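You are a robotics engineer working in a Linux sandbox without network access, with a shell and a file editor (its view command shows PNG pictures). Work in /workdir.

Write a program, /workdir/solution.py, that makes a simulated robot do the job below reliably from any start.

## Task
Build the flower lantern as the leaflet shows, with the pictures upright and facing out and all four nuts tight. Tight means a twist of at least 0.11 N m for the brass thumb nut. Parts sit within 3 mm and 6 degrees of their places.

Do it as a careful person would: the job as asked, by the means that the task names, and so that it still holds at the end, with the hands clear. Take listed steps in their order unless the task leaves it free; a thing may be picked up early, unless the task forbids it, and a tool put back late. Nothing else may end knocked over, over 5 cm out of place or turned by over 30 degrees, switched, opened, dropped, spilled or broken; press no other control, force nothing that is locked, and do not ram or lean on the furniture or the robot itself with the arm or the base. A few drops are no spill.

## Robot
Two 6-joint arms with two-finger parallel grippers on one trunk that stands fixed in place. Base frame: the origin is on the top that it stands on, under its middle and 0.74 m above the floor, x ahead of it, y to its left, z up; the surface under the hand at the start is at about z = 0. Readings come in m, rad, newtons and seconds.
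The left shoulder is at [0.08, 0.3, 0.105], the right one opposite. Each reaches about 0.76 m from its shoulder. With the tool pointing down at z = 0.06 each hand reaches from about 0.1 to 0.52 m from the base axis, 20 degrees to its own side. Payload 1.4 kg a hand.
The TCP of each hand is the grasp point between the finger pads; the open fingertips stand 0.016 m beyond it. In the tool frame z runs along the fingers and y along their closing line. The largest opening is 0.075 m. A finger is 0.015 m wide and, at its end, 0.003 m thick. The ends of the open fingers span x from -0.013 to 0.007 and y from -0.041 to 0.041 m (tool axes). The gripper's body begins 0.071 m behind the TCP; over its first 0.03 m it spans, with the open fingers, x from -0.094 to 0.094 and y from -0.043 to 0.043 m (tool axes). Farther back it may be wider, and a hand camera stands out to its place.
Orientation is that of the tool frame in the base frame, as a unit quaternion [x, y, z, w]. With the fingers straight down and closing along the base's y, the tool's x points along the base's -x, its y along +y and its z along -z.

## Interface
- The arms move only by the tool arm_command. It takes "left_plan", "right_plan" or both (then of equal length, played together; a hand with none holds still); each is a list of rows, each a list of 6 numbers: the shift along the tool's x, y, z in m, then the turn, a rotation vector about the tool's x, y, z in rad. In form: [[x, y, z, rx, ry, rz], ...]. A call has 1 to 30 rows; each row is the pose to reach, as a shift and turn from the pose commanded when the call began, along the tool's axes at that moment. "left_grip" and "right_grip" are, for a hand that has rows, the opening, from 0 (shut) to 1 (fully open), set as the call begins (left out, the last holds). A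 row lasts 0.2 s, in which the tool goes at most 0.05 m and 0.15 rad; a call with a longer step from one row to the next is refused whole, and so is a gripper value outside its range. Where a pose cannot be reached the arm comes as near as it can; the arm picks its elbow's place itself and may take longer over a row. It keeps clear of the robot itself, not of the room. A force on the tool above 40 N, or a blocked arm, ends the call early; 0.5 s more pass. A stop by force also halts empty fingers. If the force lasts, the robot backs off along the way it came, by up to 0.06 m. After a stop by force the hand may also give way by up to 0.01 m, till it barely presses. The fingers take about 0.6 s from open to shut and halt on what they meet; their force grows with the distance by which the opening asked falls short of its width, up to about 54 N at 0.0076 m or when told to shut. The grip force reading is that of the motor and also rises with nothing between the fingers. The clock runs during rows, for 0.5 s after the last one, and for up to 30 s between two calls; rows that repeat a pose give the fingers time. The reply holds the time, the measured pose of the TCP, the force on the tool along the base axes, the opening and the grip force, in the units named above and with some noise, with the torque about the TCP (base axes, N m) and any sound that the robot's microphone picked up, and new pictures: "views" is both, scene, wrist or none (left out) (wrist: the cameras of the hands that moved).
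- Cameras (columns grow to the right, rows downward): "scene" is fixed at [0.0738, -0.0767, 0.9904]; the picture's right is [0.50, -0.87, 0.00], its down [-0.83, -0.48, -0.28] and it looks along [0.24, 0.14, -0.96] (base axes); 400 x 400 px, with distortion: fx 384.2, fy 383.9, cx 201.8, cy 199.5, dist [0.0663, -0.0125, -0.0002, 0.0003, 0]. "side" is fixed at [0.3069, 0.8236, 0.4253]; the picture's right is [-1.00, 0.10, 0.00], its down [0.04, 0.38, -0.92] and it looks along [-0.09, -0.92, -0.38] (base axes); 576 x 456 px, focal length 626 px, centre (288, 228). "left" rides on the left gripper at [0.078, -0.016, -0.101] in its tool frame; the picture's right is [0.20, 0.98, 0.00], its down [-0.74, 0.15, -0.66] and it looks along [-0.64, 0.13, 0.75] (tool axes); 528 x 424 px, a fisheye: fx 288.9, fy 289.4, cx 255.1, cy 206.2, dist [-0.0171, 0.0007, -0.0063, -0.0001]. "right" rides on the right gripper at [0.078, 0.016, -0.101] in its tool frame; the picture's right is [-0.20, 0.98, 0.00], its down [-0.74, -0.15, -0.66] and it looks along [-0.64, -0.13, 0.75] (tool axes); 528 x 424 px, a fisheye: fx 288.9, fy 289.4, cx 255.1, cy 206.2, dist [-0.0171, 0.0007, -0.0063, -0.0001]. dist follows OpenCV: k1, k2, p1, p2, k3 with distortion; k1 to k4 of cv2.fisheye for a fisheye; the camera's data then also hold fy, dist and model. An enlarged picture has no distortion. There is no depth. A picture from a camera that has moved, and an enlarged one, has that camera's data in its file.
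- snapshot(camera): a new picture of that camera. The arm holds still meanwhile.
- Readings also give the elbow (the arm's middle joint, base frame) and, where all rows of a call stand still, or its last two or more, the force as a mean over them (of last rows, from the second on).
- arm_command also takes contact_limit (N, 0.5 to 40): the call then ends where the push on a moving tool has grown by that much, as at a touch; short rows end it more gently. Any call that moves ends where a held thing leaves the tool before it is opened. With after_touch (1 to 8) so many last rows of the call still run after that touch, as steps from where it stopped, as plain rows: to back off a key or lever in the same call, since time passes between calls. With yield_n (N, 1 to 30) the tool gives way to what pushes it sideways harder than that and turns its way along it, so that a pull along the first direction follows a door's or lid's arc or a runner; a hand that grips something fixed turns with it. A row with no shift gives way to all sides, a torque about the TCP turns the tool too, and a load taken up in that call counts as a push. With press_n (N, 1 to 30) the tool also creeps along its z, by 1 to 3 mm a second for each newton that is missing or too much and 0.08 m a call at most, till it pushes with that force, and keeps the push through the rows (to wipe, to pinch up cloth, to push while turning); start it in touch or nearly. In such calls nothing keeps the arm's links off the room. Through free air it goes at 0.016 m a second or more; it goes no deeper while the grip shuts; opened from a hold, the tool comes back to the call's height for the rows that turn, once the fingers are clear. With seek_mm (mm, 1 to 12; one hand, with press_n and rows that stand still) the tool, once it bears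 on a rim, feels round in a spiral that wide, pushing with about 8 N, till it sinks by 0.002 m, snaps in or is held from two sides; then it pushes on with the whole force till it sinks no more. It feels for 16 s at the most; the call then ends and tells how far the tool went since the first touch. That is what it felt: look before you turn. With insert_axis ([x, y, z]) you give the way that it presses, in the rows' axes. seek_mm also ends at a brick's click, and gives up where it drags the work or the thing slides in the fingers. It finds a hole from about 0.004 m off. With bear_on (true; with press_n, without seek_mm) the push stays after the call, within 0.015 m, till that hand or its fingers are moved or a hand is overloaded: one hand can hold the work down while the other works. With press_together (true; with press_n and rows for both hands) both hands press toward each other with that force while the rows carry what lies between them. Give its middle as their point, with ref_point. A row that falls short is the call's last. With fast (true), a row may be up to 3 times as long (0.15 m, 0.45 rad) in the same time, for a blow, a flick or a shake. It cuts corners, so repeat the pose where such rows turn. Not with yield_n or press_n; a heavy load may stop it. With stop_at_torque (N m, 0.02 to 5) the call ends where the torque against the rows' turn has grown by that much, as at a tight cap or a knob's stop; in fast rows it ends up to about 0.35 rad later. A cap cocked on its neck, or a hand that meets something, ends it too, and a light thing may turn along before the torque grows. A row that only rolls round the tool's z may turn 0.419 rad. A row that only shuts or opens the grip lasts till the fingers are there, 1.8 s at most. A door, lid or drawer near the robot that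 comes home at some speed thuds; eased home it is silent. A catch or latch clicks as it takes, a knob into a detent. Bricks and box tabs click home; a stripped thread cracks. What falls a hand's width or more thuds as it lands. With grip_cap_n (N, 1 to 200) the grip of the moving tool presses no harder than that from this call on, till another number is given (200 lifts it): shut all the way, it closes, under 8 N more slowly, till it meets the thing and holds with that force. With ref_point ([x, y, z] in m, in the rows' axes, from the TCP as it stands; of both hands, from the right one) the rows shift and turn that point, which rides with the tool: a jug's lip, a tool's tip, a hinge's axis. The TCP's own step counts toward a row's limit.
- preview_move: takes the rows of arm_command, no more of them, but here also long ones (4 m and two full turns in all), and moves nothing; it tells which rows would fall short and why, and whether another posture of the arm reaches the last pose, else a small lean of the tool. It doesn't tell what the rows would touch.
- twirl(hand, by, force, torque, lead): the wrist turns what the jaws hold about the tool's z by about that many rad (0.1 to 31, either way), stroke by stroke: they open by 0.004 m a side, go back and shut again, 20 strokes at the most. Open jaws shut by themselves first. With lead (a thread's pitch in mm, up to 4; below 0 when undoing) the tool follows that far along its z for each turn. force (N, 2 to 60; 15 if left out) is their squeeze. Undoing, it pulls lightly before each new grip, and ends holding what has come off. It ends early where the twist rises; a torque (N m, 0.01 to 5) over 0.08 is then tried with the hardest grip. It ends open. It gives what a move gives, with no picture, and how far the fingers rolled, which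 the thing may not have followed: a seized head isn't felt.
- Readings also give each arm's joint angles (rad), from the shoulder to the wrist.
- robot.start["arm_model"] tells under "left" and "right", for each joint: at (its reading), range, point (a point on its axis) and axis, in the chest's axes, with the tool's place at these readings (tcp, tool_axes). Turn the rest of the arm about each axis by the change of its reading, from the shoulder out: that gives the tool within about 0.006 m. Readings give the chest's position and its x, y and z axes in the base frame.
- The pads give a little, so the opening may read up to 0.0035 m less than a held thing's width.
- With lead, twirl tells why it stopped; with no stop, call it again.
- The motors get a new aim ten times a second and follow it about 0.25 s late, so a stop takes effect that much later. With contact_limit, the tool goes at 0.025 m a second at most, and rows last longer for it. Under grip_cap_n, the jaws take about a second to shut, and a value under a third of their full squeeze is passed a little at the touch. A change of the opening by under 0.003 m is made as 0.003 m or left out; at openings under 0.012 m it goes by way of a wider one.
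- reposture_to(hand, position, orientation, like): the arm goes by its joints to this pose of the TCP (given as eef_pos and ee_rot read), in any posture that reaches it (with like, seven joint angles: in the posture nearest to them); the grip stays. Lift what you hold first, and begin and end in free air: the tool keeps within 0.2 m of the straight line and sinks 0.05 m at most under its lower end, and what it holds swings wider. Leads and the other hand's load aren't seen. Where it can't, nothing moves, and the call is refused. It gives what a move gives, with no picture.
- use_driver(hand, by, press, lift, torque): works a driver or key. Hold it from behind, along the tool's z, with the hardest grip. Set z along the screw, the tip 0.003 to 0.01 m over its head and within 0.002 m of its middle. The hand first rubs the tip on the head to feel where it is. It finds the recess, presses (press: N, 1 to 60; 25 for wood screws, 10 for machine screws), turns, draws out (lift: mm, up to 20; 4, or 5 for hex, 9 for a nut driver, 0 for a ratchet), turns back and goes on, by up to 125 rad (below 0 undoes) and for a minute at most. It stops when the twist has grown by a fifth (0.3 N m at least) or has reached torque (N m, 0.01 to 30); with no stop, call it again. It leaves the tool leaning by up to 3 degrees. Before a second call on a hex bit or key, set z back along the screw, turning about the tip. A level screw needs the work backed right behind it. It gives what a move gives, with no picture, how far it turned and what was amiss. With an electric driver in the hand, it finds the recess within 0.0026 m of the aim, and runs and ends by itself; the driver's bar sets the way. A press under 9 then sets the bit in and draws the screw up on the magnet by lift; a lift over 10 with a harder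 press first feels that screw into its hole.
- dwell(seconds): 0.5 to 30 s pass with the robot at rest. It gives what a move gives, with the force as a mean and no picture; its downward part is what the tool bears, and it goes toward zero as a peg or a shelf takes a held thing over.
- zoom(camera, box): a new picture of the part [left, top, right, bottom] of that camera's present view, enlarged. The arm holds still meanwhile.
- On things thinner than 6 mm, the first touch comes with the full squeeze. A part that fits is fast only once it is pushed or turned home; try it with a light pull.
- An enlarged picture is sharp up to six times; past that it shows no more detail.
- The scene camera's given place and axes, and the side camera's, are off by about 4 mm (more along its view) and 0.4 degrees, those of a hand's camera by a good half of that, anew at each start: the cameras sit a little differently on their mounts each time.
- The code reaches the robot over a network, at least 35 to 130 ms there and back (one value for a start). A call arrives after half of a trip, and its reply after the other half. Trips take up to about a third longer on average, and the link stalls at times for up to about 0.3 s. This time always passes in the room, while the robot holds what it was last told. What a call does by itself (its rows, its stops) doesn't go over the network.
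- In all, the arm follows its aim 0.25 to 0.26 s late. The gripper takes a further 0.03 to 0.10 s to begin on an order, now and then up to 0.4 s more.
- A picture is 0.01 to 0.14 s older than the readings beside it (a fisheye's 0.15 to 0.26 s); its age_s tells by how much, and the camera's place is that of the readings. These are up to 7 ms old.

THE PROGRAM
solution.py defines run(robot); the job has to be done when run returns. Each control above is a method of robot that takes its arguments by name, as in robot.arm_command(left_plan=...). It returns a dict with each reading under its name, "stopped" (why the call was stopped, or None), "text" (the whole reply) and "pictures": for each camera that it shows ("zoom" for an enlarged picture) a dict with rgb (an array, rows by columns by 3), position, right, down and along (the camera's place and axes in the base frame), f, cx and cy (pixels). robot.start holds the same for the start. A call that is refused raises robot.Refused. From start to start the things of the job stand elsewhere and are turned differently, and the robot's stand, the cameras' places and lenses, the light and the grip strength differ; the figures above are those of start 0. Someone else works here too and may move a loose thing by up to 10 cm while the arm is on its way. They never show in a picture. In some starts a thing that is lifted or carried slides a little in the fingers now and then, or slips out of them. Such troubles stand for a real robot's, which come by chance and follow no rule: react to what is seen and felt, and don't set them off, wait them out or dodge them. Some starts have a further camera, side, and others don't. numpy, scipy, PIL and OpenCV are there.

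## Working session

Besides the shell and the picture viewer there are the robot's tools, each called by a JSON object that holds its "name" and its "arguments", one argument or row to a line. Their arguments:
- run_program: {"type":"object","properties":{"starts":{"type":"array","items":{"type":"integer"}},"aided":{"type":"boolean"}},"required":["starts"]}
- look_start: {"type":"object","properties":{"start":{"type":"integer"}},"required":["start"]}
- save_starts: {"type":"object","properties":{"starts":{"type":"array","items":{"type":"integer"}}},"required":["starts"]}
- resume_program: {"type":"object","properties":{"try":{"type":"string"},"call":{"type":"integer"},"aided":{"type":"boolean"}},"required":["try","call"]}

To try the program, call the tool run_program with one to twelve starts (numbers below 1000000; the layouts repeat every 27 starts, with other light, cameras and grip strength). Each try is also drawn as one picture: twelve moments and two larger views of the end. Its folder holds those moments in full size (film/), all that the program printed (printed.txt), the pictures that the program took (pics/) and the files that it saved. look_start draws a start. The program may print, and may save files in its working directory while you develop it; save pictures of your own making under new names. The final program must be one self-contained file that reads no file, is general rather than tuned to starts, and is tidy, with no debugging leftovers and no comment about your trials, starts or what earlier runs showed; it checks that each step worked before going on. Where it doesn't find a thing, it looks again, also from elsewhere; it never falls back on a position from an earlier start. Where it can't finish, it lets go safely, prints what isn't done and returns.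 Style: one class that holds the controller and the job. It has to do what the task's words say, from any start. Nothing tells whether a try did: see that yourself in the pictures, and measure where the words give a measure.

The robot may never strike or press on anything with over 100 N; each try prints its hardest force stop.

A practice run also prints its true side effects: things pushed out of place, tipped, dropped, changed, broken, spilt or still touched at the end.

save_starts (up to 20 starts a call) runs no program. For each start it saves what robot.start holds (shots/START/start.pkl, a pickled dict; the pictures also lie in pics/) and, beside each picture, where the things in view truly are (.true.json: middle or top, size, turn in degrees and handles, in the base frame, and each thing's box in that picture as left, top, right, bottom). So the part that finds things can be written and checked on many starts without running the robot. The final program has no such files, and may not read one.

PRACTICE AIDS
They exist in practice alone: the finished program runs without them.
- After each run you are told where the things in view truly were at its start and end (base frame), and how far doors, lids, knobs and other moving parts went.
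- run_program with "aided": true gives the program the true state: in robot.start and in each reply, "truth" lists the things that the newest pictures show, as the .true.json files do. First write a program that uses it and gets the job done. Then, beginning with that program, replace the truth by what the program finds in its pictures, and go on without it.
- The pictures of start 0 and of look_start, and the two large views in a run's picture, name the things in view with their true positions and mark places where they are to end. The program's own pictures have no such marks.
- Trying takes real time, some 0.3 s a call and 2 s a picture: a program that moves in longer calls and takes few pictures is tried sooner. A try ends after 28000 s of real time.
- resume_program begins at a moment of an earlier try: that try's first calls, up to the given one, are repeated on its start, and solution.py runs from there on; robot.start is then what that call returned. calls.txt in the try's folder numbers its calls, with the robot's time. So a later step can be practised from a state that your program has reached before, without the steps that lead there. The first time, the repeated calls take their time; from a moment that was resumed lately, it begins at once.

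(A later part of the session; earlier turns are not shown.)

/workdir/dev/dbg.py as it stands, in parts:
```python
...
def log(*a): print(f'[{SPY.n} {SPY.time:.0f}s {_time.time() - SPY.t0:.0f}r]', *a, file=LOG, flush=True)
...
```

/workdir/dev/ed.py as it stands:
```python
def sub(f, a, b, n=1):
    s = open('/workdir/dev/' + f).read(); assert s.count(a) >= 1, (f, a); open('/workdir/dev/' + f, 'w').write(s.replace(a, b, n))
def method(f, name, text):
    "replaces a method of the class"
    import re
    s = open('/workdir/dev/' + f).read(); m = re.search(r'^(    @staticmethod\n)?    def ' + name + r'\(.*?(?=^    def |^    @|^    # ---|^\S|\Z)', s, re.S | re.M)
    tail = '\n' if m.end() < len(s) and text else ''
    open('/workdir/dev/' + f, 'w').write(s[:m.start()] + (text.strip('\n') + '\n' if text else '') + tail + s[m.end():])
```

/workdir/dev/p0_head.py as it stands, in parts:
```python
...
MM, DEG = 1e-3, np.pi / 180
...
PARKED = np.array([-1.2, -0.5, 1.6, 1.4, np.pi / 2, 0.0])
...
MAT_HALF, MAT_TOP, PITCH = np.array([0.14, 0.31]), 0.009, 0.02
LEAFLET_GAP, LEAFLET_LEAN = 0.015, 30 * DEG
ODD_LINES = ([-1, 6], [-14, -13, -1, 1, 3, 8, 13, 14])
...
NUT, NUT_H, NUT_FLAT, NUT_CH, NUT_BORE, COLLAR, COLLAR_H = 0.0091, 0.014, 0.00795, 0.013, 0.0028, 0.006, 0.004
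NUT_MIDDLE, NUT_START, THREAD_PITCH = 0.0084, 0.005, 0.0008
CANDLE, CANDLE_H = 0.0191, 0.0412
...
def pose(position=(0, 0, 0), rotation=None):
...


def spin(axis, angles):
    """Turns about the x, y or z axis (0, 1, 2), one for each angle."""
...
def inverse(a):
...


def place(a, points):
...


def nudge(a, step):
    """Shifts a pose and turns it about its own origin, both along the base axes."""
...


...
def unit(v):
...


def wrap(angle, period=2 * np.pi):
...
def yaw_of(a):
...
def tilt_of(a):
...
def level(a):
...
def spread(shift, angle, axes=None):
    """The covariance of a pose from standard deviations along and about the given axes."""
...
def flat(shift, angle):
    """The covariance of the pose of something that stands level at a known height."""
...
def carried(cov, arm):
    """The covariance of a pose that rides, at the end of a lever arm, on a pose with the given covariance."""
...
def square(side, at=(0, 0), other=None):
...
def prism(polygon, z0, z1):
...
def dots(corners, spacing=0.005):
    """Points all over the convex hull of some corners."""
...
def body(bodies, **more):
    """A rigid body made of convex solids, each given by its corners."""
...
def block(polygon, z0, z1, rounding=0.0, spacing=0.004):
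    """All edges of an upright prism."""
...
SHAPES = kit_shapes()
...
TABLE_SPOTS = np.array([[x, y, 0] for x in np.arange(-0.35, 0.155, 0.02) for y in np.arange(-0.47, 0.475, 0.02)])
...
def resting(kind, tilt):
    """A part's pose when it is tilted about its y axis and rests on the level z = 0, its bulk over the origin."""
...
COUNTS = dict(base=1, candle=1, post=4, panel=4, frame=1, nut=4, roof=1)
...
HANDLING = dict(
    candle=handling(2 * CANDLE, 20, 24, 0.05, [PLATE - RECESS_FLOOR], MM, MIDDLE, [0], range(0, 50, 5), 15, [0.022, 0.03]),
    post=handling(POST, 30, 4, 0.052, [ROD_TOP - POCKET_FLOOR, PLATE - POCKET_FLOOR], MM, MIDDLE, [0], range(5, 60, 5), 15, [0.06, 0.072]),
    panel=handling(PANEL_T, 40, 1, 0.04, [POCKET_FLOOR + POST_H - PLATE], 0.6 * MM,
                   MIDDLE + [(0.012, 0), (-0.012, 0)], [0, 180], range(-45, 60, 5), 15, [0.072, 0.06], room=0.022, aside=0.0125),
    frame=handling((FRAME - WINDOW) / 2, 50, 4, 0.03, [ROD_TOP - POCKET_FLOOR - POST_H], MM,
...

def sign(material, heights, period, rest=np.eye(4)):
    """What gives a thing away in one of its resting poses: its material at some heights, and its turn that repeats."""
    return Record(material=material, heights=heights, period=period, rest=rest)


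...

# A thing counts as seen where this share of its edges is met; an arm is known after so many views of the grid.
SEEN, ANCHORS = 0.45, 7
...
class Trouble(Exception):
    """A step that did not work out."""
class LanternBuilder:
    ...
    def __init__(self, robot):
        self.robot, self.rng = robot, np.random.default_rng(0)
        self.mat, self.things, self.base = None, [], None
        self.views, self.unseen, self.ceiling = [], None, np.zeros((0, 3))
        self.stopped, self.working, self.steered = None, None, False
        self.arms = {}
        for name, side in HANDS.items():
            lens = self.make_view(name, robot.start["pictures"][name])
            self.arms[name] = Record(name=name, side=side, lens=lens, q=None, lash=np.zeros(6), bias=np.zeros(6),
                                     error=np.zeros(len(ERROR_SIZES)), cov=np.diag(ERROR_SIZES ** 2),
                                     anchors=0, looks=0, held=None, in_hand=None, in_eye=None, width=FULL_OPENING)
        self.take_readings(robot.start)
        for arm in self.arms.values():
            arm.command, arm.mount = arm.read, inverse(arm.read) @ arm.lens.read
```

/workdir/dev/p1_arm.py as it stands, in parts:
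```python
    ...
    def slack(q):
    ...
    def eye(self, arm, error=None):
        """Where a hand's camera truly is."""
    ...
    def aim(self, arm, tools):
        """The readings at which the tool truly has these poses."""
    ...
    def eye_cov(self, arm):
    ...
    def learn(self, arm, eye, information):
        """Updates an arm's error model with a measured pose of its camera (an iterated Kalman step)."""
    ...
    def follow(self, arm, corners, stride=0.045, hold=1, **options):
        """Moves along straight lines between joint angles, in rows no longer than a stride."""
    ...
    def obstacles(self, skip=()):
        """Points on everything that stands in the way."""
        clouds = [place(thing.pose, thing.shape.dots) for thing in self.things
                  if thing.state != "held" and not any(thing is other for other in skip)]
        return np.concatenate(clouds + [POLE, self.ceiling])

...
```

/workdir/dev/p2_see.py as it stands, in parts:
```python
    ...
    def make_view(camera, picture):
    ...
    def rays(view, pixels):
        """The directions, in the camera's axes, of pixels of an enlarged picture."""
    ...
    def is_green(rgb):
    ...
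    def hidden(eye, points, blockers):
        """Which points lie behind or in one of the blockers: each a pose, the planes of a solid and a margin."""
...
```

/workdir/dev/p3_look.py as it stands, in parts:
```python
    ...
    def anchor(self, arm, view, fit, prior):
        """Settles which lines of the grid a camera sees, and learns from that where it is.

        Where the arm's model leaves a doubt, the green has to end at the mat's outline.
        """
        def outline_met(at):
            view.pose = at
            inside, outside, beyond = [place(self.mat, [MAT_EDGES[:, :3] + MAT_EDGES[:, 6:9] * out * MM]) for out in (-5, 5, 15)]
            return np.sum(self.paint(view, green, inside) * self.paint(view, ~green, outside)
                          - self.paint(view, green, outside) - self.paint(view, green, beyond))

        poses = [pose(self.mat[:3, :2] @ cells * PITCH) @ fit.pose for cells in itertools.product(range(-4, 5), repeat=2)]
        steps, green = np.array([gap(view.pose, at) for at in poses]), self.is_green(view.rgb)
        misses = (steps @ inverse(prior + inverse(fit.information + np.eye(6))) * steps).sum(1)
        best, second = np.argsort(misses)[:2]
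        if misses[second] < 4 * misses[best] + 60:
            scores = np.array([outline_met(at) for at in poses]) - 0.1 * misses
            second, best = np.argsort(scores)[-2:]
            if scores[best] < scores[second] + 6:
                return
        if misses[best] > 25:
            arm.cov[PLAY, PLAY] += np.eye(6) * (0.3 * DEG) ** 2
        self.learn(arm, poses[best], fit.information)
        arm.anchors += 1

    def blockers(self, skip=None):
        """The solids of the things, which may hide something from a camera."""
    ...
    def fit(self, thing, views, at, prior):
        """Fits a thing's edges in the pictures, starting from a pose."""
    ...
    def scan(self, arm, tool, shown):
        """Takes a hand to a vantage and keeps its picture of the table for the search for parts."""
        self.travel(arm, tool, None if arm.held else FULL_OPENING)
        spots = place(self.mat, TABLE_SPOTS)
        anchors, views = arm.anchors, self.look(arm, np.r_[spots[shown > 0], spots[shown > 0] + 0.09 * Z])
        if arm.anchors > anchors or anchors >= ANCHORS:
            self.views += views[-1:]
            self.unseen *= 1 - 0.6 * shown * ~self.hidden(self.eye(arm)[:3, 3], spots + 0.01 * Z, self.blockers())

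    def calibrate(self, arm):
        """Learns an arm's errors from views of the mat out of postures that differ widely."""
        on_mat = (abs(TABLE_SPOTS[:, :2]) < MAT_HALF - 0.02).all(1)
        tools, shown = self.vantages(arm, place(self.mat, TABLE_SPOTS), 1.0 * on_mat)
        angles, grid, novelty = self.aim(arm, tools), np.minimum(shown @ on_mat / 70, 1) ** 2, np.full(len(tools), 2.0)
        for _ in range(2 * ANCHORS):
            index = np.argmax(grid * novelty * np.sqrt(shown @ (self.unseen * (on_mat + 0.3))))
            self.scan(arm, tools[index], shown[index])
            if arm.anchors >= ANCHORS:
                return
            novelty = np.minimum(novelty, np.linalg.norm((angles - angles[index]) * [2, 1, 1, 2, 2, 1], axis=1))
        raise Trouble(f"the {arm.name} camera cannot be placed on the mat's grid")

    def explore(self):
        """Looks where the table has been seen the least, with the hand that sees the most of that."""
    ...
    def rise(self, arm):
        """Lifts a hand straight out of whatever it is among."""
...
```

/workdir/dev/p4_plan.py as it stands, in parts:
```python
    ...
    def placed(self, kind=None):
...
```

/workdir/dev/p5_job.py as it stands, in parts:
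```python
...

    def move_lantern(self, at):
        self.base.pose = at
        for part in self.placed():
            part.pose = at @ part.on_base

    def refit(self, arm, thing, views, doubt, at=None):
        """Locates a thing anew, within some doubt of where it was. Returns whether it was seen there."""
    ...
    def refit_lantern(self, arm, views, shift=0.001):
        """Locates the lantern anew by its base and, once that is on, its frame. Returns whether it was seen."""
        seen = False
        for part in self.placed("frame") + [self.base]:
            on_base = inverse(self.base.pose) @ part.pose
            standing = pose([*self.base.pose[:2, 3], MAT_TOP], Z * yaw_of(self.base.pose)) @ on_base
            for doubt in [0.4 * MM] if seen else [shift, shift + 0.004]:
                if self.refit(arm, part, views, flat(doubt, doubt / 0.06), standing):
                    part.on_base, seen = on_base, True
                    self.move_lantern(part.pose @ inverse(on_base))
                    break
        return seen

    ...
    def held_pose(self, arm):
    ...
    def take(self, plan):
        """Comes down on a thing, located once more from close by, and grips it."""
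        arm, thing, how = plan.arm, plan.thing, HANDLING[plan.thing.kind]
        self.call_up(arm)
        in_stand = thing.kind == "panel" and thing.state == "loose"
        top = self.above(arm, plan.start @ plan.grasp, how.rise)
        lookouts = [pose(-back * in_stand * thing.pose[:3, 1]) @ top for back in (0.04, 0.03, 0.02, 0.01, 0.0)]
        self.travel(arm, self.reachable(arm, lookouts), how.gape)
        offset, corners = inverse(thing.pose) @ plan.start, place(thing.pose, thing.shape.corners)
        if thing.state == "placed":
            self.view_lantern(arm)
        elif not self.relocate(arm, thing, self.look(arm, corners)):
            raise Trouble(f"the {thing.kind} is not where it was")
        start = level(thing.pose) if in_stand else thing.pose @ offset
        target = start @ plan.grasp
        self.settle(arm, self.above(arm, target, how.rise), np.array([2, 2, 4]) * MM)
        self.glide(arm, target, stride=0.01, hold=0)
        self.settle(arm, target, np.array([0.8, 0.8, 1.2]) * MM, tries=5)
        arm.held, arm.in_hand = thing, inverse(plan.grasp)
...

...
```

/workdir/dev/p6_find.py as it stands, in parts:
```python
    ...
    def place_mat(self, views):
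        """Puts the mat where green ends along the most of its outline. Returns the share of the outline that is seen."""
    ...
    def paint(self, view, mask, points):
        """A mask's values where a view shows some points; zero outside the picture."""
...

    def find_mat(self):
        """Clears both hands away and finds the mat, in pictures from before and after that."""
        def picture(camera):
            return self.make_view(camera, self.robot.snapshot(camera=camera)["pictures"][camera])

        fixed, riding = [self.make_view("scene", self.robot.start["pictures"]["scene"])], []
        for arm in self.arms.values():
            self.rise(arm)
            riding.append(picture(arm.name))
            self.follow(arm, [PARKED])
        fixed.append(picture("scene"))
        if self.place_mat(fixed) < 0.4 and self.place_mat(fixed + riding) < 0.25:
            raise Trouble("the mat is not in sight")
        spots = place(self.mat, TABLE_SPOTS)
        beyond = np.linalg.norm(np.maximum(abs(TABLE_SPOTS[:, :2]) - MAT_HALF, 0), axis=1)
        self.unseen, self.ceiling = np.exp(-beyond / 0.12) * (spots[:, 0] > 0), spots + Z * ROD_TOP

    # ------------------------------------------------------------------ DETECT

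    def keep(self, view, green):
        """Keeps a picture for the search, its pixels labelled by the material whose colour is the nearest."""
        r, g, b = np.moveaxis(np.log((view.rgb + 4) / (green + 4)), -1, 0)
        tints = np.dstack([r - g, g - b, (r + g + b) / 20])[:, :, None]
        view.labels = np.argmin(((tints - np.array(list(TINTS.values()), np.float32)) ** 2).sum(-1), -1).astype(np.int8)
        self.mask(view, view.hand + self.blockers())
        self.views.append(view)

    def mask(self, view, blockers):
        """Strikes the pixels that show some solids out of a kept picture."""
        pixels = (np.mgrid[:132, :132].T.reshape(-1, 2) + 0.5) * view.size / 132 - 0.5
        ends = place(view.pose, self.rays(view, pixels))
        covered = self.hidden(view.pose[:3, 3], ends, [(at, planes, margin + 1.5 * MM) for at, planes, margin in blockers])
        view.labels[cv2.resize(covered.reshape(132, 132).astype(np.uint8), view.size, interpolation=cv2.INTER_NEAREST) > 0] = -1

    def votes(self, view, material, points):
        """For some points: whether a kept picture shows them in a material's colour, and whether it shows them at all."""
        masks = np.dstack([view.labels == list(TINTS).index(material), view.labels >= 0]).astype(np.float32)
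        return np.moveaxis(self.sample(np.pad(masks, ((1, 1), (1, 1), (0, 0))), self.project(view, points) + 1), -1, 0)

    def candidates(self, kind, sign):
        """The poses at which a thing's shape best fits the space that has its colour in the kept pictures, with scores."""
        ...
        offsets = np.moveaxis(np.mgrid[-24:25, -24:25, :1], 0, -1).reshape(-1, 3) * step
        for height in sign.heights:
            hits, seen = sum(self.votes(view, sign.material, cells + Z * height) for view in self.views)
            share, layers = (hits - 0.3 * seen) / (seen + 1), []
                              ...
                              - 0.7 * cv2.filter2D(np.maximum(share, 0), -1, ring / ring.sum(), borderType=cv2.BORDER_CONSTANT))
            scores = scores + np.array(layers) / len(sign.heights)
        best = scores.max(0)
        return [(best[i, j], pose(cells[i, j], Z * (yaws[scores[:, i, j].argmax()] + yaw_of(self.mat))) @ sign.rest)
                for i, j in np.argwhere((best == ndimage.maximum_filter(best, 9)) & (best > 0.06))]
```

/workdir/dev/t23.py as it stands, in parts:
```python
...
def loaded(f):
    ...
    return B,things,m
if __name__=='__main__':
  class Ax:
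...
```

```bash
cd /workdir/dev; python3 - <<'E'
from ed import *
s=open('p0_head.py').read()
a=s.index('def sign(material'); b=s.index('# A thing counts as seen')
s=s[:a]+'''def sign(layers, period, rest=np.eye(4)):
    """What gives a thing away in one of its resting poses: its materials at some heights, and the turn that repeats it."""
    return Record(layers=layers, period=period, rest=rest)


# Colours as logarithms of their ratios to the mat's green: red over green, green over blue, and weighted brightness.
TINTS = dict(mat=(0, 0, 0), table=(0.38, -0.19, 0.07), slate=(0.39, -0.2, -0.07), cream=(0.43, 0.0, 0.07),
             beech=(0.58, 0.19, -0.01), walnut=(0.71, 0.07, -0.02), brass=(0.55, 0.6, -0.03))
SIGNS = dict(
    base=[sign({0.02: "walnut"}, 90)],
    panel=[sign(dict.fromkeys((0.03, 0.06, 0.09), "cream"), 180)],
    post=[sign(dict.fromkeys((0.025, 0.055, 0.085), "beech"), 1), sign({0.01: "beech"}, 180, resting("post", np.pi / 2))],
    frame=[sign({0.013: "walnut"}, 90, pose(Z * 0.009))],
    rails=[sign({0.005: "beech"}, 180)],
    candle=[sign({0.012: "cream", 0.032: "cream"}, 1)],
    roof=[sign({0.008: "slate", 0.036: "brass"}, 90)],
    nut=[sign({0.008: "brass"}, 1)])

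'''+s[b:]
open('p0_head.py','w').write(s)
sub('p6_find.py','''        for height in sign.heights:
            hits, seen = sum(self.votes(view, sign.material, cells''','''        for height, material in sign.layers.items():
            hits, seen = sum(self.votes(view, material, cells''')
sub('p6_find.py','len(sign.heights)','len(sign.layers)')
sub('p6_find.py','(best > 0.06)','(best > 0.01)')
E
cat > t24.py <<'E'
from t23 import *
DOUBT=dict(base=flat(.004,4*DEG),post=flat(.003,20*DEG),frame=spread([.004,.004,.003],np.array([3,3,4])*DEG),candle=flat(.003,.001),nut=flat(.003,.001),roof=spread([.004,.004,.002],np.array([7,7,4])*DEG),rails=flat(.003,.01))
for f in sorted(glob.glob('/workdir/runs/026_start*/state*.pkl'))[:int(sys.argv[1])]:
    B,things,m=loaded(f); views,B.views=B.views[:int(sys.argv[2])],[]; t0=time.time()
    for v in views:
        g=v.rgb[B.is_green(v.rgb)]; ref=np.median(g,0) if len(g)>5000 else ref
        B.keep(v,ref)
    print(f[-24:],round(time.time()-t0,1))
    for kind,signs in SIGNS.items():
        t0=time.time(); out=[]
        for k,sg in enumerate(signs[:1]):
          for sc,at in sorted(B.candidates(kind,sg),key=lambda c:-c[0])[:COUNTS.get(kind,1)+1]:
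            t=min((t for t in things if t.kind==kind),key=lambda t:np.linalg.norm((t.pose-at)[:2,3]))
            th=Record(kind=kind,shape=SHAPES[kind],pose=at,state='loose')
            pts=place(at,th.shape.dots); mat=list(sg.layers.values())[0]
            q=[B.votes(v,mat,pts)[0].mean()/np.linalg.norm(v.pose[:3,3]-at[:3,3]) for v in B.views]
            vs=[B.views[i] for i in np.argsort(q)[::-1][:4] if q[i]>.4*max(q)]
            d=DOUBT.get(kind) if kind!='panel' else spread([.005,.004,.0003],np.array([3,.2,4])*DEG,at)
            r=B.fit(th,vs,at,d)
            out.append(f'{sc:.2f}:{np.linalg.norm((t.pose-at)[:2,3])*1e3:.0f}>{np.linalg.norm((t.pose-r.pose)[:2,3])*1e3:.1f}'+(f'/{wrap(yaw_of(r.pose)-yaw_of(t.pose),max(sg.period,90)*DEG)/DEG:.0f}' if sg.period>1 or kind=='post' else '')+f'[{len(vs)} {r.share:.2f}]'+(f't{tilt_of(r.pose)/DEG:.0f}' if kind in('roof','frame','panel') else ''))
        new=[t for t in things if t.kind in (kind,dict(panel='stand').get(kind))]; B.things+=new
        for v in B.views: B.mask(v,[(t.pose,p,0) for t in new for p in t.shape.solids])
        print('  ',kind,' '.join(out),f'({time.time()-t0:.1f}s)')
E
python3 t24.py 7 7
```

```text
/026_start55/state63.pkl 0.7
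   base 0.34:0>0.5/-0[4 0.72] 0.24:157>156.5/-20[4 0.21] (0.7s)
   panel 0.40:6>0.3/-0[4 0.80]t3 0.34:6>1.0/0[4 0.60]t3 0.34:2>5.5/-0[4 0.77]t1 0.25:3>2.1/-0[4 0.68]t2 0.24:46>46.5/46[4 0.25]t8 (1.5s)
   post 0.43:4>0.1/0[4 0.84] 0.42:4>0.1/0[4 0.92] 0.40:4>0.1/0[4 0.82] 0.32:5>0.2/0[4 0.81] 0.07:77>77.1/8[2 0.31] (0.7s)
   frame 0.50:3>0.1/-0[4 0.84]t0 0.11:82>86.2/0[4 0.27]t8 (0.6s)
   rails 0.04:6>2.7/0[4 0.57] 0.02:94>91.4/0[4 0.31] (0.5s)
   candle 0.36:3>0.6[4 0.83] 0.36:35>26.8[4 0.60] (0.3s)
   roof 0.37:4>3.2/0[2 0.74]t3 0.08:171>167.0/-40[3 0.21]t15 (0.4s)
   nut 0.49:0>0.4[4 0.74] 0.39:2>0.7[4 0.69] 0.31:3>1.6[4 0.71] 0.31:1>0.6[2 0.64] (0.5s)
/026_start59/state69.pkl 0.7
   base 0.47:3>0.1/-0[4 0.78] 0.26:157>152.5/-2[4 0.17] (0.8s)
   panel 0.35:4>2.3/0[3 0.81]t4 0.29:4>2.3/-0[4 0.70]t1 0.27:46>45.0/88[4 0.33]t0 0.27:4>0.5/0[3 0.83]t3 0.24:46>48.9/-89[4 0.31]t1 (1.3s)
   post 0.42:2>0.1/0[4 0.91] 0.39:6>0.3/0[4 0.67] 0.39:2>0.1/0[4 0.78] 0.32:2>0.1/-0[3 0.84] 0.02:115>117.3/3[2 0.10] (0.6s)
   frame 0.50:1>0.2/-0[4 0.94]t0 0.11:85>90.3/-1[3 0.34]t3 (0.4s)
   rails 0.02:3>3.5/-0[3 0.67] (0.3s)
   candle 0.40:6>0.2[4 0.88] (0.2s)
   roof 0.45:1>0.1/0[4 0.65]t1 0.10:256>258.7/-38[2 0.28]t2 (0.5s)
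   nut 0.53:1>0.1[4 0.78] 0.49:2>0.0[4 0.70] 0.43:0>0.3[4 0.67] 0.34:4>0.7[2 0.73] (0.6s)
/026_start63/state64.pkl 0.8
   base 0.33:4>0.7/-0[4 0.74] 0.27:46>47.2/-1[4 0.20] (0.7s)
   panel 0.39:6>2.5/-0[4 0.70]t1 0.35:2>0.5/0[4 0.68]t3 0.32:3>3.5/1[4 0.60]t0 0.28:2>0.4/-0[4 0.71]t3 0.23:32>15.1/-2[4 0.32]t7 (1.4s)
   post 0.43:4>0.2/0[4 0.86] 0.42:5>0.2/-1[4 0.89] 0.40:2>0.2/0[4 0.75] 0.35:5>0.2/0[3 0.85] 0.08:81>84.6/-1[2 0.29] (0.7s)
   frame 0.52:3>0.2/-0[4 0.80]t0 0.15:86>87.4/-1[4 0.50]t1 (0.4s)
   rails 0.04:6>1.7/0[2 0.37] 0.02:43>42.6/0[2 0.36] (0.3s)
   candle 0.40:14>1.0[4 0.76] 0.14:69>75.1[4 0.25] (0.2s)
   roof 0.26:10>8.9/-25[4 0.46]t3 0.06:312>312.2/17[3 0.32]t8 (0.4s)
   nut 0.42:2>0.9[4 0.74] 0.37:2>0.7[4 0.69] 0.36:1>0.5[4 0.70] 0.28:8>2.6[1 0.58] (0.4s)
/026_start67/state47.pkl 0.9
   base 0.49:1>0.1/0[4 0.87] 0.30:171>175.8/37[4 0.17] (1.3s)
   panel 0.31:4>0.2/0[3 0.67]t3 0.29:7>0.1/0[4 0.77]t3 0.29:4>0.2/-0[4 0.66]t2 0.28:7>0.7/-0[2 0.89]t3 0.21:43>41.3/85[3 0.33]t1 (2.0s)
   post 0.35:2>0.1/-0[2 0.88] 0.34:2>0.2/1[3 0.87] 0.34:4>0.1/-1[3 0.67] 0.32:2>0.2/0[3 0.81] 0.11:48>49.3/-29[1 0.22] (0.7s)
   frame 0.51:3>0.1/-0[4 0.91]t0 0.08:87>88.1/-2[4 0.36]t1 (0.4s)
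   rails 0.13:3>3.7/0[4 0.92] 0.06:90>90.5/0[4 0.82] (0.4s)
   candle 0.40:10>0.3[4 0.91] 0.02:78>74.3[1 0.29] (0.2s)
   roof 0.37:2>1.8/-2[3 0.75]t5 0.04:296>293.6/3[1 0.40]t7 (0.3s)
   nut 0.50:3>0.1[4 0.72] 0.49:1>0.1[4 0.73] 0.38:1>0.8[4 0.61] 0.36:2>0.6[2 0.66] (0.4s)
/026_start70/state47.pkl 0.6
   base 0.51:3>0.8/-0[4 0.87] 0.29:161>158.6/3[4 0.11] (0.8s)
   panel 0.31:4>1.1/-2[3 0.71]t3 0.29:3>3.1/-1[3 0.58]t5 0.26:3>0.3/-0[3 0.76]t3 0.26:8>1.1/-0[3 0.67]t3 0.20:41>37.9/-80[3 0.25]t2 (1.2s)
   post 0.40:2>0.2/-1[3 0.75] 0.39:2>0.1/-1[3 0.92] 0.37:2>0.4/-1[3 0.65] 0.35:6>0.0/-0[3 0.61] (0.5s)
   frame 0.53:3>0.5/-0[4 0.93]t0 0.12:86>88.6/1[4 0.40]t1 (0.5s)
   rails 0.03:3>3.4/-0[4 0.60] (0.3s)
   candle 0.42:2>0.6[4 0.93] 0.13:687>685.3[1 0.14] (0.2s)
   roof 0.40:4>1.8/-0[4 0.66]t9 (0.4s)
   nut 0.52:2>0.8[4 0.63] 0.46:2>0.8[4 0.79] 0.43:2>1.0[4 0.53] 0.39:2>0.8[2 0.71] (0.5s)
/026_start76/state64.pkl 0.7
   base 0.38:3>0.1/-0[4 0.73] 0.23:156>155.5/-24[4 0.20] (0.9s)
   panel 0.32:2>2.5/-2[4 0.46]t1 0.30:2>0.4/-0[4 0.69]t3 0.30:3>0.3/0[4 0.71]t3 0.25:4>3.3/-1[4 0.55]t5 0.21:48>52.9/18[4 0.23]t2 (1.5s)
   post 0.43:5>0.1/-0[4 0.92] 0.41:4>0.3/1[4 0.81] 0.40:7>0.2/0[4 0.87] 0.37:5>0.1/-0[4 0.90] 0.20:46>46.6/-22[4 0.30] (0.8s)
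   frame 0.51:3>0.3/-0[4 0.81]t0 0.12:86>88.3/0[4 0.50]t1 (0.4s)
   rails 0.06:6>11.0/0[4 0.57] 0.02:94>91.1/0[3 0.46] (0.4s)
   candle 0.38:7>0.5[4 0.87] (0.2s)
   roof 0.30:3>4.4/-0[2 0.66]t3 0.06:206>201.9/32[3 0.46]t4 (0.5s)
   nut 0.50:0>0.2[4 0.78] 0.41:3>0.8[4 0.78] 0.38:7>1.8[4 0.72] 0.24:5>4.6[2 0.47] 0.13:33>28.7[2 0.45] (0.7s)
/026_start79/state69.pkl 0.8
   base 0.47:1>0.0/-1[4 0.78] 0.27:191>193.0/-24[4 0.16] (1.0s)
   panel 0.33:4>5.4/-0[3 0.64]t6 0.28:4>3.4/0[2 0.82]t5 0.28:3>1.5/-1[3 0.59]t3 0.26:2>0.3/-0[3 0.74]t3 0.26:27>12.8/0[3 0.37]t9 (1.7s)
   post 0.43:2>0.2/0[4 0.77] 0.40:2>0.2/-0[4 0.70] 0.39:2>0.1/0[4 0.84] 0.39:2>0.4/2[3 0.63] 0.02:52>50.8/36[1 0.12] (0.8s)
   frame 0.51:3>0.2/-0[4 0.79]t0 0.11:86>92.3/1[4 0.26]t1 (0.6s)
   rails 0.01:3>3.4/-0[4 0.56] (0.4s)
   candle 0.39:2>0.2[3 0.83] (0.2s)
   roof 0.40:2>2.6/-1[3 0.48]t9 0.08:146>147.3/-43[1 0.76]t16 (0.5s)
   nut 0.41:2>0.1[4 0.62] 0.35:2>0.9[4 0.53] 0.30:4>0.2[4 0.56] 0.14:4>1.6[3 0.58] (0.6s)
```

```bash
cd /workdir/dev; python3 - <<'E'
from ed import *
s=open('p6_find.py').read()
s=s[:s.index('    def find_mat(self)')]+'''    def find_mat(self):
        """Clears both hands away and finds the mat, in pictures from before and after that."""
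        def picture(camera):
            return self.make_view(camera, self.robot.snapshot(camera=camera)["pictures"][camera])

        fixed, riding = [self.make_view("scene", self.robot.start["pictures"]["scene"])], []
        for arm in self.arms.values():
            self.rise(arm)
            riding.append(picture(arm.name))
            self.follow(arm, [PARKED])
        fixed.append(picture("scene"))
        if self.place_mat(fixed) < 0.4 and self.place_mat(fixed + riding) < 0.25:
            raise Trouble("the mat is not in sight")

    def keep(self, view, green):
        """Keeps a picture for the search, its pixels labelled by the material whose colour is the nearest."""
        r, g, b = np.moveaxis(np.log((view.rgb + 4) / (green + 4)), -1, 0)
        tints = np.dstack([r - g, g - b, (r + g + b) / 20])[:, :, None]
        view.labels = np.argmin(((tints - np.array(list(TINTS.values()), np.float32)) ** 2).sum(-1), -1).astype(np.int8)
        view.open = np.ones(view.labels.shape, bool)
        self.mask(view, view.hand + self.blockers(*self.placed() * (self.base.state == "lost")))
        self.views.append(view)

    def mask(self, view, blockers):
        """Marks the pixels of a kept picture that some solids account for."""
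        pixels = (np.mgrid[:132, :132].T.reshape(-1, 2) + 0.5) * view.size / 132 - 0.5
        covered = self.hidden(view.pose[:3, 3], place(view.pose, self.rays(view, pixels)),
                              [(at, planes, margin + 1.5 * MM) for at, planes, margin in blockers])
        view.open &= cv2.resize(covered.reshape(132, 132).astype(np.uint8), view.size, interpolation=cv2.INTER_NEAREST) == 0

    def votes(self, view, materials, points, among=True):
        """For some points: whether a kept picture shows them in the colour of some materials, and whether at all."""
        coloured = np.isin(view.labels, [list(TINTS).index(material) for material in materials])
        return np.array([self.paint(view, mask & among, points) for mask in (coloured, view.labels >= 0)])

    def candidates(self, kind, sign):
        """The poses at which a kind's shape fits the space that has its colour in the kept pictures, with their scores."""
        step, low, high = 0.004, TABLE_SPOTS.min(0), TABLE_SPOTS.max(0)
        cells = place(self.mat, np.moveaxis(np.mgrid[low[0]:high[0]:step, low[1]:high[1]:step, :1], 0, -1)[:, :, 0])
        cells[..., 2] = self.floor(cells)
        yaws, scores = np.arange(0, sign.period, 6) * DEG, 0
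        offsets = np.moveaxis(np.mgrid[-24:25, -24:25, :1], 0, -1).reshape(-1, 3) * step
        for height, material in sign.layers.items():
            hits, seen = sum(self.votes(view, [material], cells + Z * height, view.open) for view in self.views)
            share, layer = (hits - 0.3 * seen) / (seen + 1), []
            for yaw in yaws:
                local = np.c_[place(inverse(spin(2, yaw) @ sign.rest), offsets + Z * height), np.ones(len(offsets))].T
                outside = np.min([(planes @ local).max(0) for planes in SHAPES[kind].solids], axis=0).reshape(49, 49)
                inner, ring = outside < step / 2, (outside > step) & (outside < 3.5 * step)
                layer.append(cv2.filter2D(share, -1, inner / inner.sum(), borderType=cv2.BORDER_CONSTANT)
                             - 0.7 * cv2.filter2D(np.maximum(share, 0), -1, ring / ring.sum(), borderType=cv2.BORDER_CONSTANT))
            scores = scores + np.array(layer) / len(sign.layers)
        best = scores.max(0)
        return [(best[i, j], pose(cells[i, j], Z * (yaws[scores[:, i, j].argmax()] + yaw_of(self.mat))) @ sign.rest)
                for i, j in np.argwhere((best == ndimage.maximum_filter(best, 9)) & (best > sign.least))]

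    def tally(self, thing, view, materials, points):
        """How many of some points of a thing a kept picture shows in the colour of some materials, and how many at all."""
        points = place(thing.pose, points)
        covered = self.hidden(view.pose[:3, 3], points, self.blockers(thing) + view.hand)
        return self.votes(view, materials, points)[:, 0] @ ~covered

    def best_views(self, thing):
        """Up to four kept pictures that show much of a thing in its colour."""
        points, materials = thing.shape.dots[::len(thing.shape.dots) // 200 + 1], SIGNS[thing.kind][0].layers.values()
        hits, seen = np.array([self.tally(thing, view, materials, points) for view in self.views]).T
        sizes = hits * (hits > 0.4 * seen) / [np.linalg.norm((view.pose - thing.pose)[:3, 3]) for view in self.views]
        return [self.views[i] for i in np.argsort(-sizes)[:4] if sizes[i] > 0.25 * sizes.max()]

    def put(self, thing, at):
        """Notes a thing's pose; the lantern's parts ride on its base."""
        thing.pose = at
        for part in self.placed() if thing is self.base else []:
            part.pose = at @ part.on_base

    def confirm(self, thing, guesses):
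        """Whether colours and edges in at least two kept pictures bear out one of some guesses, the first roughly."""
        self.put(thing, guesses[0][0])
        views = self.best_views(thing)
        if len(views) < 2:
            return False
        best = max((self.fit(thing, views, at, doubt) for at, doubt in guesses), key=lambda fit: fit.share)
        self.put(thing, best.pose)
        return best.share > 0.5 and best.count > 30 and len(self.best_views(thing)) >= 2

    def add_holder(self, kind, at):
        """Notes a stand, peg or pair of rails, unless it is known."""
        if all(thing.kind != kind or np.linalg.norm((thing.pose - at)[:3, 3]) > 0.03 for thing in self.things):
            self.things.append(Record(kind=kind, shape=SHAPES[kind], pose=at, state="fixed"))
            self.account_for(self.things[-1])

    def account_for(self, thing):
        for view in self.views:
            self.mask(view, [(thing.pose, planes, 0.5 * MM) for planes in thing.shape.solids])

    def face_panel(self, panel):
        """Finds a standing panel's stand, and which of its faces has the picture."""
        stand = Record(shape=SHAPES["stand"], state="fixed")
        foot = pose([*panel.pose[:2, 3], MAT_TOP], Z * yaw_of(panel.pose))
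        panel.state, views = "loose", self.best_views(panel)
        fit = self.fit(stand, views, foot, flat(0.004, 2 * DEG))
        if fit.share >= SEEN:
            foot = fit.pose
        self.add_holder("stand", foot)
        panel.pose = self.fit(panel, views, *self.guesses(panel, foot)[0]).pose
        face, front = prism(square(0.06, other=0), 0.015, 0.085), 0.0
        face = self.rng.uniform(face.min(0), face.max(0), (300, 3))
        for view in views:
            flowers, seen = self.tally(panel, view, ["brass", "red", "blue"], face)
            front -= (flowers - 0.04 * seen) * unit(place(inverse(panel.pose), view.pose[:3, 3]))[1]
        if front < 0:
            panel.pose = panel.pose @ spin(2, np.pi)

    def detect(self, thing):
        """Looks for a lost thing in the kept pictures: in a seat of the lantern, and on the table."""
        kind, last = thing.kind, thing.pose
        if thing.seat is not None and self.base.state != "lost":
            thing.on_base = pose(Z * HANDLING[kind].rest) @ thing.seat
            if self.confirm(thing, [(self.base.pose @ thing.on_base, spread([0.5 * MM, 0.5 * MM, 2 * MM], DEG))]):
                thing.state, thing.on_base = "placed", inverse(self.base.pose) @ thing.pose
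                return
        found = sorted((entry for sign in SIGNS[kind] for entry in self.candidates(kind, sign)), key=lambda entry: -entry[0])
        for at in [last] * (thing is self.base and bool(self.placed())) + [at for _, at in found[:5]]:
            if thing is self.base:
                at = pose(at[:3, 3], Z * (yaw_of(last) + wrap(yaw_of(at) - yaw_of(last), np.pi / 2)))
            if self.confirm(thing, self.guesses(thing, at)):
                break
        else:
            return self.put(thing, last)
        thing.state, thing.seat, standing = "loose", None, tilt_of(thing.pose) < 30 * DEG
        if kind == "panel" and standing:
            self.face_panel(thing)
        self.account_for(thing)
        if kind == "post" and standing:
            self.add_holder("peg", level(thing.pose))
        if kind == "frame" and all(other.kind != "rails" for other in self.things):
            rails = [entry for entry in self.candidates("rails", RAILS) if np.linalg.norm((entry[1] - thing.pose)[:2, 3]) < 0.12]
            if rails:
                self.add_holder("rails", max(rails, key=lambda entry: entry[0])[1])

    def lost(self):
        return sorted((thing for thing in self.things if thing.state == "lost"), key=lambda thing: list(SIGNS).index(thing.kind))

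    def survey(self, around=None):
        """Looks round the table, or first round a point, till all lost things are found or all places are seen."""
        spots = place(self.mat, TABLE_SPOTS)
        beyond = np.maximum(abs(TABLE_SPOTS[:, :2]) - MAT_HALF, 0)
        away = np.linalg.norm(beyond if around is None else (spots - around)[:, :2], axis=1)
        self.views, self.unseen = [], np.exp(-away / 0.1) * (spots[:, 0] > 0)
        for _ in range(12):
            if not self.lost():
                break
            self.ceiling = spots + Z * max(thing.shape.corners[:, 2].max() for thing in self.lost())
            self.explore()
            for _, things in itertools.groupby(self.lost() if len(self.views) > 1 else [], lambda thing: thing.kind):
                for thing in things:
                    self.detect(thing)
                    if thing.state == "lost":
                        break
        ours = KDTree([thing.pose[:2, 3] for thing in self.things]).query(spots[:, :2])[0] < 0.11
        self.views, self.ceiling = [], spots[(beyond[:, 1] > 0.07) & ~ours] + Z * CLUTTER
'''
open('p6_find.py','w').write(s)
s=open('p0_head.py').read()
a=s.index('def sign(layers'); b=s.index('# A thing counts as seen')
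s=s[:a]+'''def sign(layers, period, rest=np.eye(4), least=0.15):
    """What gives a thing away in one of its resting poses: its materials at some heights, and the turn that repeats it."""
    return Record(layers=layers, period=period, rest=rest, least=least)


# Colours as logarithms of their ratios to the mat's green: red over green, green over blue, and weighted brightness.
TINTS = dict(mat=(0, 0, 0), table=(0.38, -0.19, 0.07), slate=(0.39, -0.2, -0.07), cream=(0.43, 0.0, 0.07),
             beech=(0.58, 0.19, -0.01), walnut=(0.71, 0.07, -0.02), brass=(0.55, 0.6, -0.03),
             red=(1.15, -0.3, 0), blue=(0.45, -0.6, 0))
SIGNS = dict(
    base=[sign({0.02: "walnut"}, 90, least=0.03)],
    panel=[sign(dict.fromkeys((0.03, 0.06, 0.09), "cream"), 180)],
    post=[sign(dict.fromkeys((0.025, 0.055, 0.085), "beech"), 1), sign({0.01: "beech"}, 180, resting("post", np.pi / 2), 0.25)],
    frame=[sign({0.013: "walnut"}, 90, pose(Z * 0.009))],
    candle=[sign({0.012: "cream", 0.032: "cream"}, 1)],
    roof=[sign({0.008: "slate", 0.036: "brass"}, 90)],
    nut=[sign({0.008: "brass"}, 1)])
RAILS = sign({0.005: "beech"}, 180, least=0.002)

'''+s[b:]
open('p0_head.py','w').write(s)
sub('p0_head.py','''        self.mat, self.things, self.base = None, [], None
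''','''        self.things = [Record(kind=kind, shape=SHAPES[kind], pose=np.eye(4), state="lost", seat=None, twist=0.0)
                       for kind, count in COUNTS.items() for _ in range(count)]
        self.mat, self.base = None, self.things[0]
''')
sub('p0_head.py','anchors=0, looks=0,','anchors=0, looks=0, green=None,')
sub('p0_head.py','LEAFLET_GAP, LEAFLET_LEAN = 0.015, 30 * DEG','LEAFLET_GAP, LEAFLET_LEAN, CLUTTER = 0.015, 30 * DEG, 0.08')
sub('p1_arm.py','''if thing.state != "held" and''','''if thing.state not in ("held", "lost") and''')
method('p3_look.py','blockers','''    def blockers(self, *skip):
        """The solids of the things, which may hide something from a camera."""
        held = {id(arm.held): self.held_pose(arm) for arm in self.arms.values() if arm.held}
        return [(held.get(id(thing), thing.pose), planes, 0.5 * MM) for thing in self.things
                if thing.state != "lost" and not any(thing is other for other in skip) for planes in thing.shape.solids]
''')
sub('p3_look.py','''        self.learn(arm, poses[best], fit.information)
        arm.anchors += 1
''','''        self.learn(arm, poses[best], fit.information)
        arm.anchors, arm.green = arm.anchors + 1, np.median(view.rgb[green], axis=0)
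''')
sub('p3_look.py','''        if arm.anchors > anchors or anchors >= ANCHORS:
            self.views += views[-1:]
''','''        if views and (arm.anchors > anchors or anchors >= ANCHORS):
            self.keep(views[-1], arm.green)
''')
sub('p3_look.py','''            index = np.argmax(grid * novelty * np.sqrt(shown @ (self.unseen * (on_mat + 0.3))))
''','''            novelty *= self.slack(self.aim(arm, tools)) > 0.02
            index = np.argmax(grid * novelty * np.sqrt(shown @ (self.unseen * (on_mat + 0.3))))
''')
s=open('p5_job.py').read()
s=s.replace('''    def move_lantern(self, at):
        self.base.pose = at
        for part in self.placed():
            part.pose = at @ part.on_base

''','').replace('self.move_lantern(','self.put(self.base, ')
open('p5_job.py','w').write(s)
method('p5_job.py','relocate','''    def guesses(self, thing, at):
        """Poses that a loose thing may have if it seems to be at some pose, each with its doubt."""
        kind = thing.kind
        if kind == "panel":
            return [(level(at), spread([0.003, 0.003, 0.3 * MM], np.array([3, 0.2, 2]) * DEG, at))]
        if kind == "frame":
            return [(at, spread([0.004, 0.004, 0.003], np.array([2.5, 2.5, 4]) * DEG))]
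        if kind == "roof":
            return [(at, flat(0.004, 4 * DEG))] + [
                (nudge(at, np.r_[0, 0, 0, Z * yaw * DEG]), spread([0.004, 0.004, 0.002], np.array([6, 6, 10]) * DEG)) for yaw in (0, 30, -30)]
        if kind == "post":
            return [(at @ spin(2, yaw * DEG), flat(0.003, 10 * DEG)) for yaw in (0, 30, -30)[:3 if at[2, 2] > 0.7 else 1]]
        if kind == "base":
            return [(at, flat(0.006, 5 * DEG))]
        middle = place(at, Z * (NUT_MIDDLE if kind == "nut" else CANDLE_H / 2))
        floor = pose([*middle[:2], self.floor(middle)])
        standing = [(floor @ resting(kind, tilt), flat(0.004, 0.1 * DEG)) for tilt in (0, np.pi)[:1 + (kind == "nut")]]
        return standing + [(floor @ spin(2, yaw) @ resting(kind, np.pi / 2), flat(0.004, 15 * DEG)) for yaw in np.arange(8) * np.pi / 4]

    def relocate(self, arm, thing, views):
        """Locates a loose thing from close by. Returns whether it was seen."""
        blur = carried(self.eye_cov(arm), (thing.pose - self.eye(arm))[:3, 3])
        best = max((self.fit(thing, views, at, doubt + blur) for at, doubt in self.guesses(thing, thing.pose)), key=lambda fit: fit.share)
        if best.share >= SEEN:
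            thing.pose = best.pose
        return best.share >= SEEN
''')
E
cat > t25.py <<'E'
from t23 import *
def report(B,things):
    out=[]
    for t in B.things:
        if t.state=='lost': out.append('LOST '+t.kind); continue
        if t.kind=='peg': continue
        u=min((u for u in things if u.kind==t.kind),key=lambda u:np.linalg.norm((t.pose-u.pose)[:2,3]))
        c=lambda t: place(t.pose,Z*(NUT_H/2 if t.kind=='nut' else 0))
        o=f'{t.kind[:3]}{np.linalg.norm((c(t)-c(u))[:2])*1e3:.1f}'
        if t.kind not in('nut','candle'): o+=f'/{wrap(yaw_of(t.pose)-yaw_of(u.pose),dict(panel=2,stand=1,rails=1).get(t.kind,.5)*np.pi)/DEG:.0f}'
        if tilt_of(t.pose)>DEG or tilt_of(u.pose)>DEG: o+=f't{tilt_of(t.pose)/DEG:.0f}({tilt_of(u.pose)/DEG:.0f})'
        out.append(o)
    return ' '.join(out)
if __name__=='__main__':
 for f in sorted(glob.glob('/workdir/runs/026_start*/state*.pkl'))[:int(sys.argv[1])]:
    B,things,m=loaded(f); views,B.views=B.views[int(sys.argv[2]):int(sys.argv[3])],[]; t0=time.time()
    B.things=[Record(kind=kind, shape=SHAPES[kind], pose=np.eye(4), state="lost", seat=None, twist=0.0) for kind, count in COUNTS.items() for _ in range(count)]; B.base=B.things[0]
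    for v in views:
        g=v.rgb[B.is_green(v.rgb)]; ref=np.median(g,0) if len(g)>5000 else ref
        B.keep(v,ref)
    for t in B.lost(): B.detect(t)
    print(f[-19:-12],round(time.time()-t0,1),report(B,things))
E
python3 t25.py 7 0 7;python3 t25.py 7 0 30
```

```text
start55 12.2 bas0.5/-0 can0.7 pos0.1/0 pos0.1/0 pos0.1/0 pos0.1/1 pan0.4/-0t3(3) pan0.2/0t3(3) pan0.6/-0t3(3) pan0.4/-0t3(3) fra0.1/-0 nut0.5 nut0.8 nut1.7 LOST nut roo5.3/-0 sta0.4/-0 sta5.3/-0 sta4.9/-0 sta4.9/-0 rai6.3/0
start59 11.8 bas0.1/-0 can0.1 pos0.1/0 pos0.1/0 pos0.3/0 pos0.1/-0 pan0.6/0t3(3) pan0.5/-0t3(3) pan1.7/-1t1(3) pan0.5/0t3(3) fra0.2/-0 nut0.1 nut0.0 nut0.3 nut0.7 roo0.2/0 sta2.3/0 sta5.3/-0 sta4.6/-1 sta0.3/-0 rai2.8/0
start63 13.3 bas0.7/-0 can0.6 pos0.2/-1 pos0.2/0 pos0.2/0 pos0.2/1 pan0.7/0t3(3) pan0.7/0t3(3) pan0.2/-0t3(3) pan0.5/0t3(3) fra0.1/-0 nut0.9 nut0.8 nut0.5 nut1.8 roo6.7/-3t3(0) sta1.7/0 sta4.9/0 sta5.4/-0 sta5.4/1 rai8.5/0
start67 12.3 bas0.1/0 can0.3 pos0.1/0 pos0.2/0 pos0.1/-1 pos0.2/1 pan0.1/-0t3(3) pan1.3/0t3(3) pan0.6/-0t2(3) pan0.6/0t3(3) fra0.1/-0 nut0.1 nut0.1 nut0.8 nut0.6 roo2.2/-1t8(0) sta0.3/-0 sta2.5/-1 sta0.5/-1 sta4.8/-0 rai2.8/0
start70 13.4 bas0.8/-0 can0.7 pos0.3/-1 pos0.1/-1 pos0.0/-0 pos0.4/-1 pan0.6/-0t3(3) pan0.6/-1t3(3) pan0.7/-0t3(3) pan1.0/-0t3(3) fra0.5/-0 nut0.8 nut0.7 nut0.7 nut0.7 roo2.3/-2t9(0) sta0.5/-0 sta2.6/-1 sta5.2/-0 sta4.7/-2 rai2.8/0
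start76 12.3 bas0.1/-0 can0.5 pos0.1/-0 pos0.3/1 pos0.2/0 pos0.1/-0 pan2.7/-1t1(3) pan0.5/0t3(3) pan0.0/0t3(3) LOST panel fra0.3/-0 nut0.2 nut0.8 nut1.5 LOST nut roo3.4/0t4(0) sta3.7/-0 sta4.8/0 sta4.9/-0 rai6.3/0
start79 12.2 bas0.0/-1 can0.1 pos0.2/1 pos0.1/-1 pos0.1/0 pos0.5/3 pan0.3/-0t3(3) pan0.2/-0t2(3) pan2.5/-0t4(3) pan0.3/-0t3(3) fra0.2/-0 nut0.1 nut1.4t180(0) nut0.3 LOST nut roo2.3/-1t7(0) sta4.5/-0 sta4.5/-1 sta3.4/0 sta4.7/0 rai2.8/0
start55 18.6 bas0.5/-0 can0.6 pos0.1/-0 pos0.1/-0 pos0.1/0 pos0.1/0 pan0.3/-0t3(3) pan0.5/0t3(3) pan0.5/-0t3(3) pan0.5/-0t3(3) fra0.2/-0 nut0.1 nut0.0 nut0.3 nut0.4 roo0.4/-0t2(0) sta1.2/0 sta4.8/-0 sta5.3/-0 sta4.9/-0 rai6.3/0
start59 18.7 bas0.1/-0 can0.1 pos0.1/0 pos0.1/1 pos0.0/-0 pos0.1/0 pan0.4/-0t3(3) pan0.9/0t2(3) pan0.5/-0t3(3) pan0.7/0t3(3) fra0.1/-0 nut0.1 nut0.1 nut0.2 nut0.6 roo0.0/0 sta5.4/-0 sta0.7/0 sta0.6/0 sta2.3/0 rai2.8/0
start63 20.5 bas0.7/-0 can0.2 pos0.1/-0 pos0.1/-0 pos0.1/0 pos0.2/0 pan0.7/0t3(3) pan0.7/0t3(3) pan0.3/-0t3(3) pan0.7/-0t3(3) fra0.1/-0 nut0.1 nut0.3 nut0.1 nut0.1 roo2.8/1t9(0) sta2.1/-0 sta4.6/0 sta5.4/-1 sta4.9/0 rai6.3/0
start67 20.5 bas0.1/0 can0.0 pos0.2/0 pos0.1/0 pos0.3/1 pos0.3/0 pan0.7/0t3(3) pan0.4/0t3(3) pan0.5/0t3(3) pan0.6/0t3(3) fra0.1/-0 nut0.1 nut0.1 nut0.3 nut0.5 roo1.4/-1t5(0) sta1.2/-0 sta5.0/0 sta5.1/0 sta5.2/-0 rai2.8/0
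start70 18.5 bas0.8/-0 can0.7 pos0.2/-0 pos0.2/-0 pos0.1/-0 pos0.4/-0 pan0.9/-1t3(3) pan0.6/-0t3(3) pan0.3/-1t3(3) LOST panel fra0.5/-0 nut0.7 nut0.7 nut0.7 nut0.7 roo0.8/-1t10(0) sta2.8/-4 sta5.2/-0 sta3.3/-0 rai2.8/0
start76 20.2 bas0.0/-0 can0.6 pos0.1/0 pos0.3/1 pos0.2/0 pos0.1/0 pan0.3/-0t3(3) pan0.6/-0t3(3) pan0.6/0t3(3) LOST panel fra0.2/0 nut0.0 nut0.1 nut0.1 nut0.8t90(90) roo0.2/-0 sta0.6/0 sta2.1/-1 sta0.4/-0 rai6.3/6
start79 18.8 bas0.0/-0 can0.1 pos0.2/0 pos0.1/0 pos0.1/1 pos0.1/0 pan0.0/-0t3(3) pan0.1/0t3(3) pan0.5/0t3(3) pan0.2/-0t3(3) fra0.1/-0 nut0.1 nut0.1 nut0.2 nut0.1 roo2.2/-1t7(0) sta4.9/0 sta4.9/-0 sta5.2/0 sta5.0/0 rai2.8/0
```

```bash
cd /workdir/dev
cat > t26.py <<'E'
from t25 import *
# stand dimensions
fs=sorted(glob.glob('/workdir/runs/026_start*/state*.pkl'))
res={}
for f in fs[:4]:
    B,things,m=loaded(f); views,B.views=B.views,[]; B.things=things
    for v in views:
        g=v.rgb[B.is_green(v.rgb)]; ref=np.median(g,0) if len(g)>5000 else ref
        B.keep(v,ref)
    for st in [t for t in things if t.kind=='stand']:
        vs=B.best_views(min((t for t in things if t.kind=='panel'),key=lambda t:np.linalg.norm(t.pose-st.pose)))
        for L,W,H in itertools.product((.086,.089,.092),(.018,.02,.022,.024),(.01,.012,.014)):
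            st.shape=body([prism(square(L,other=W),0,H)],edges=np.array(block(square(L,other=W),0,H)))
            r=B.fit(st,vs,st.pose,flat(.0008,.5*DEG)); res.setdefault((L,W,H),[]).append(r.share)
for k,v in sorted(res.items(),key=lambda e:-np.mean(e[1]))[:8]: print(k,np.mean(v))
E
python3 t26.py
```

```text
Traceback (most recent call last):
  File "/workdir/dev/t26.py", line 9, in <module>
    B.keep(v,ref)
    ~~~~~~^^^^^^^
  File "sol", line 1573, in keep
AttributeError: 'NoneType' object has no attribute 'state'
```

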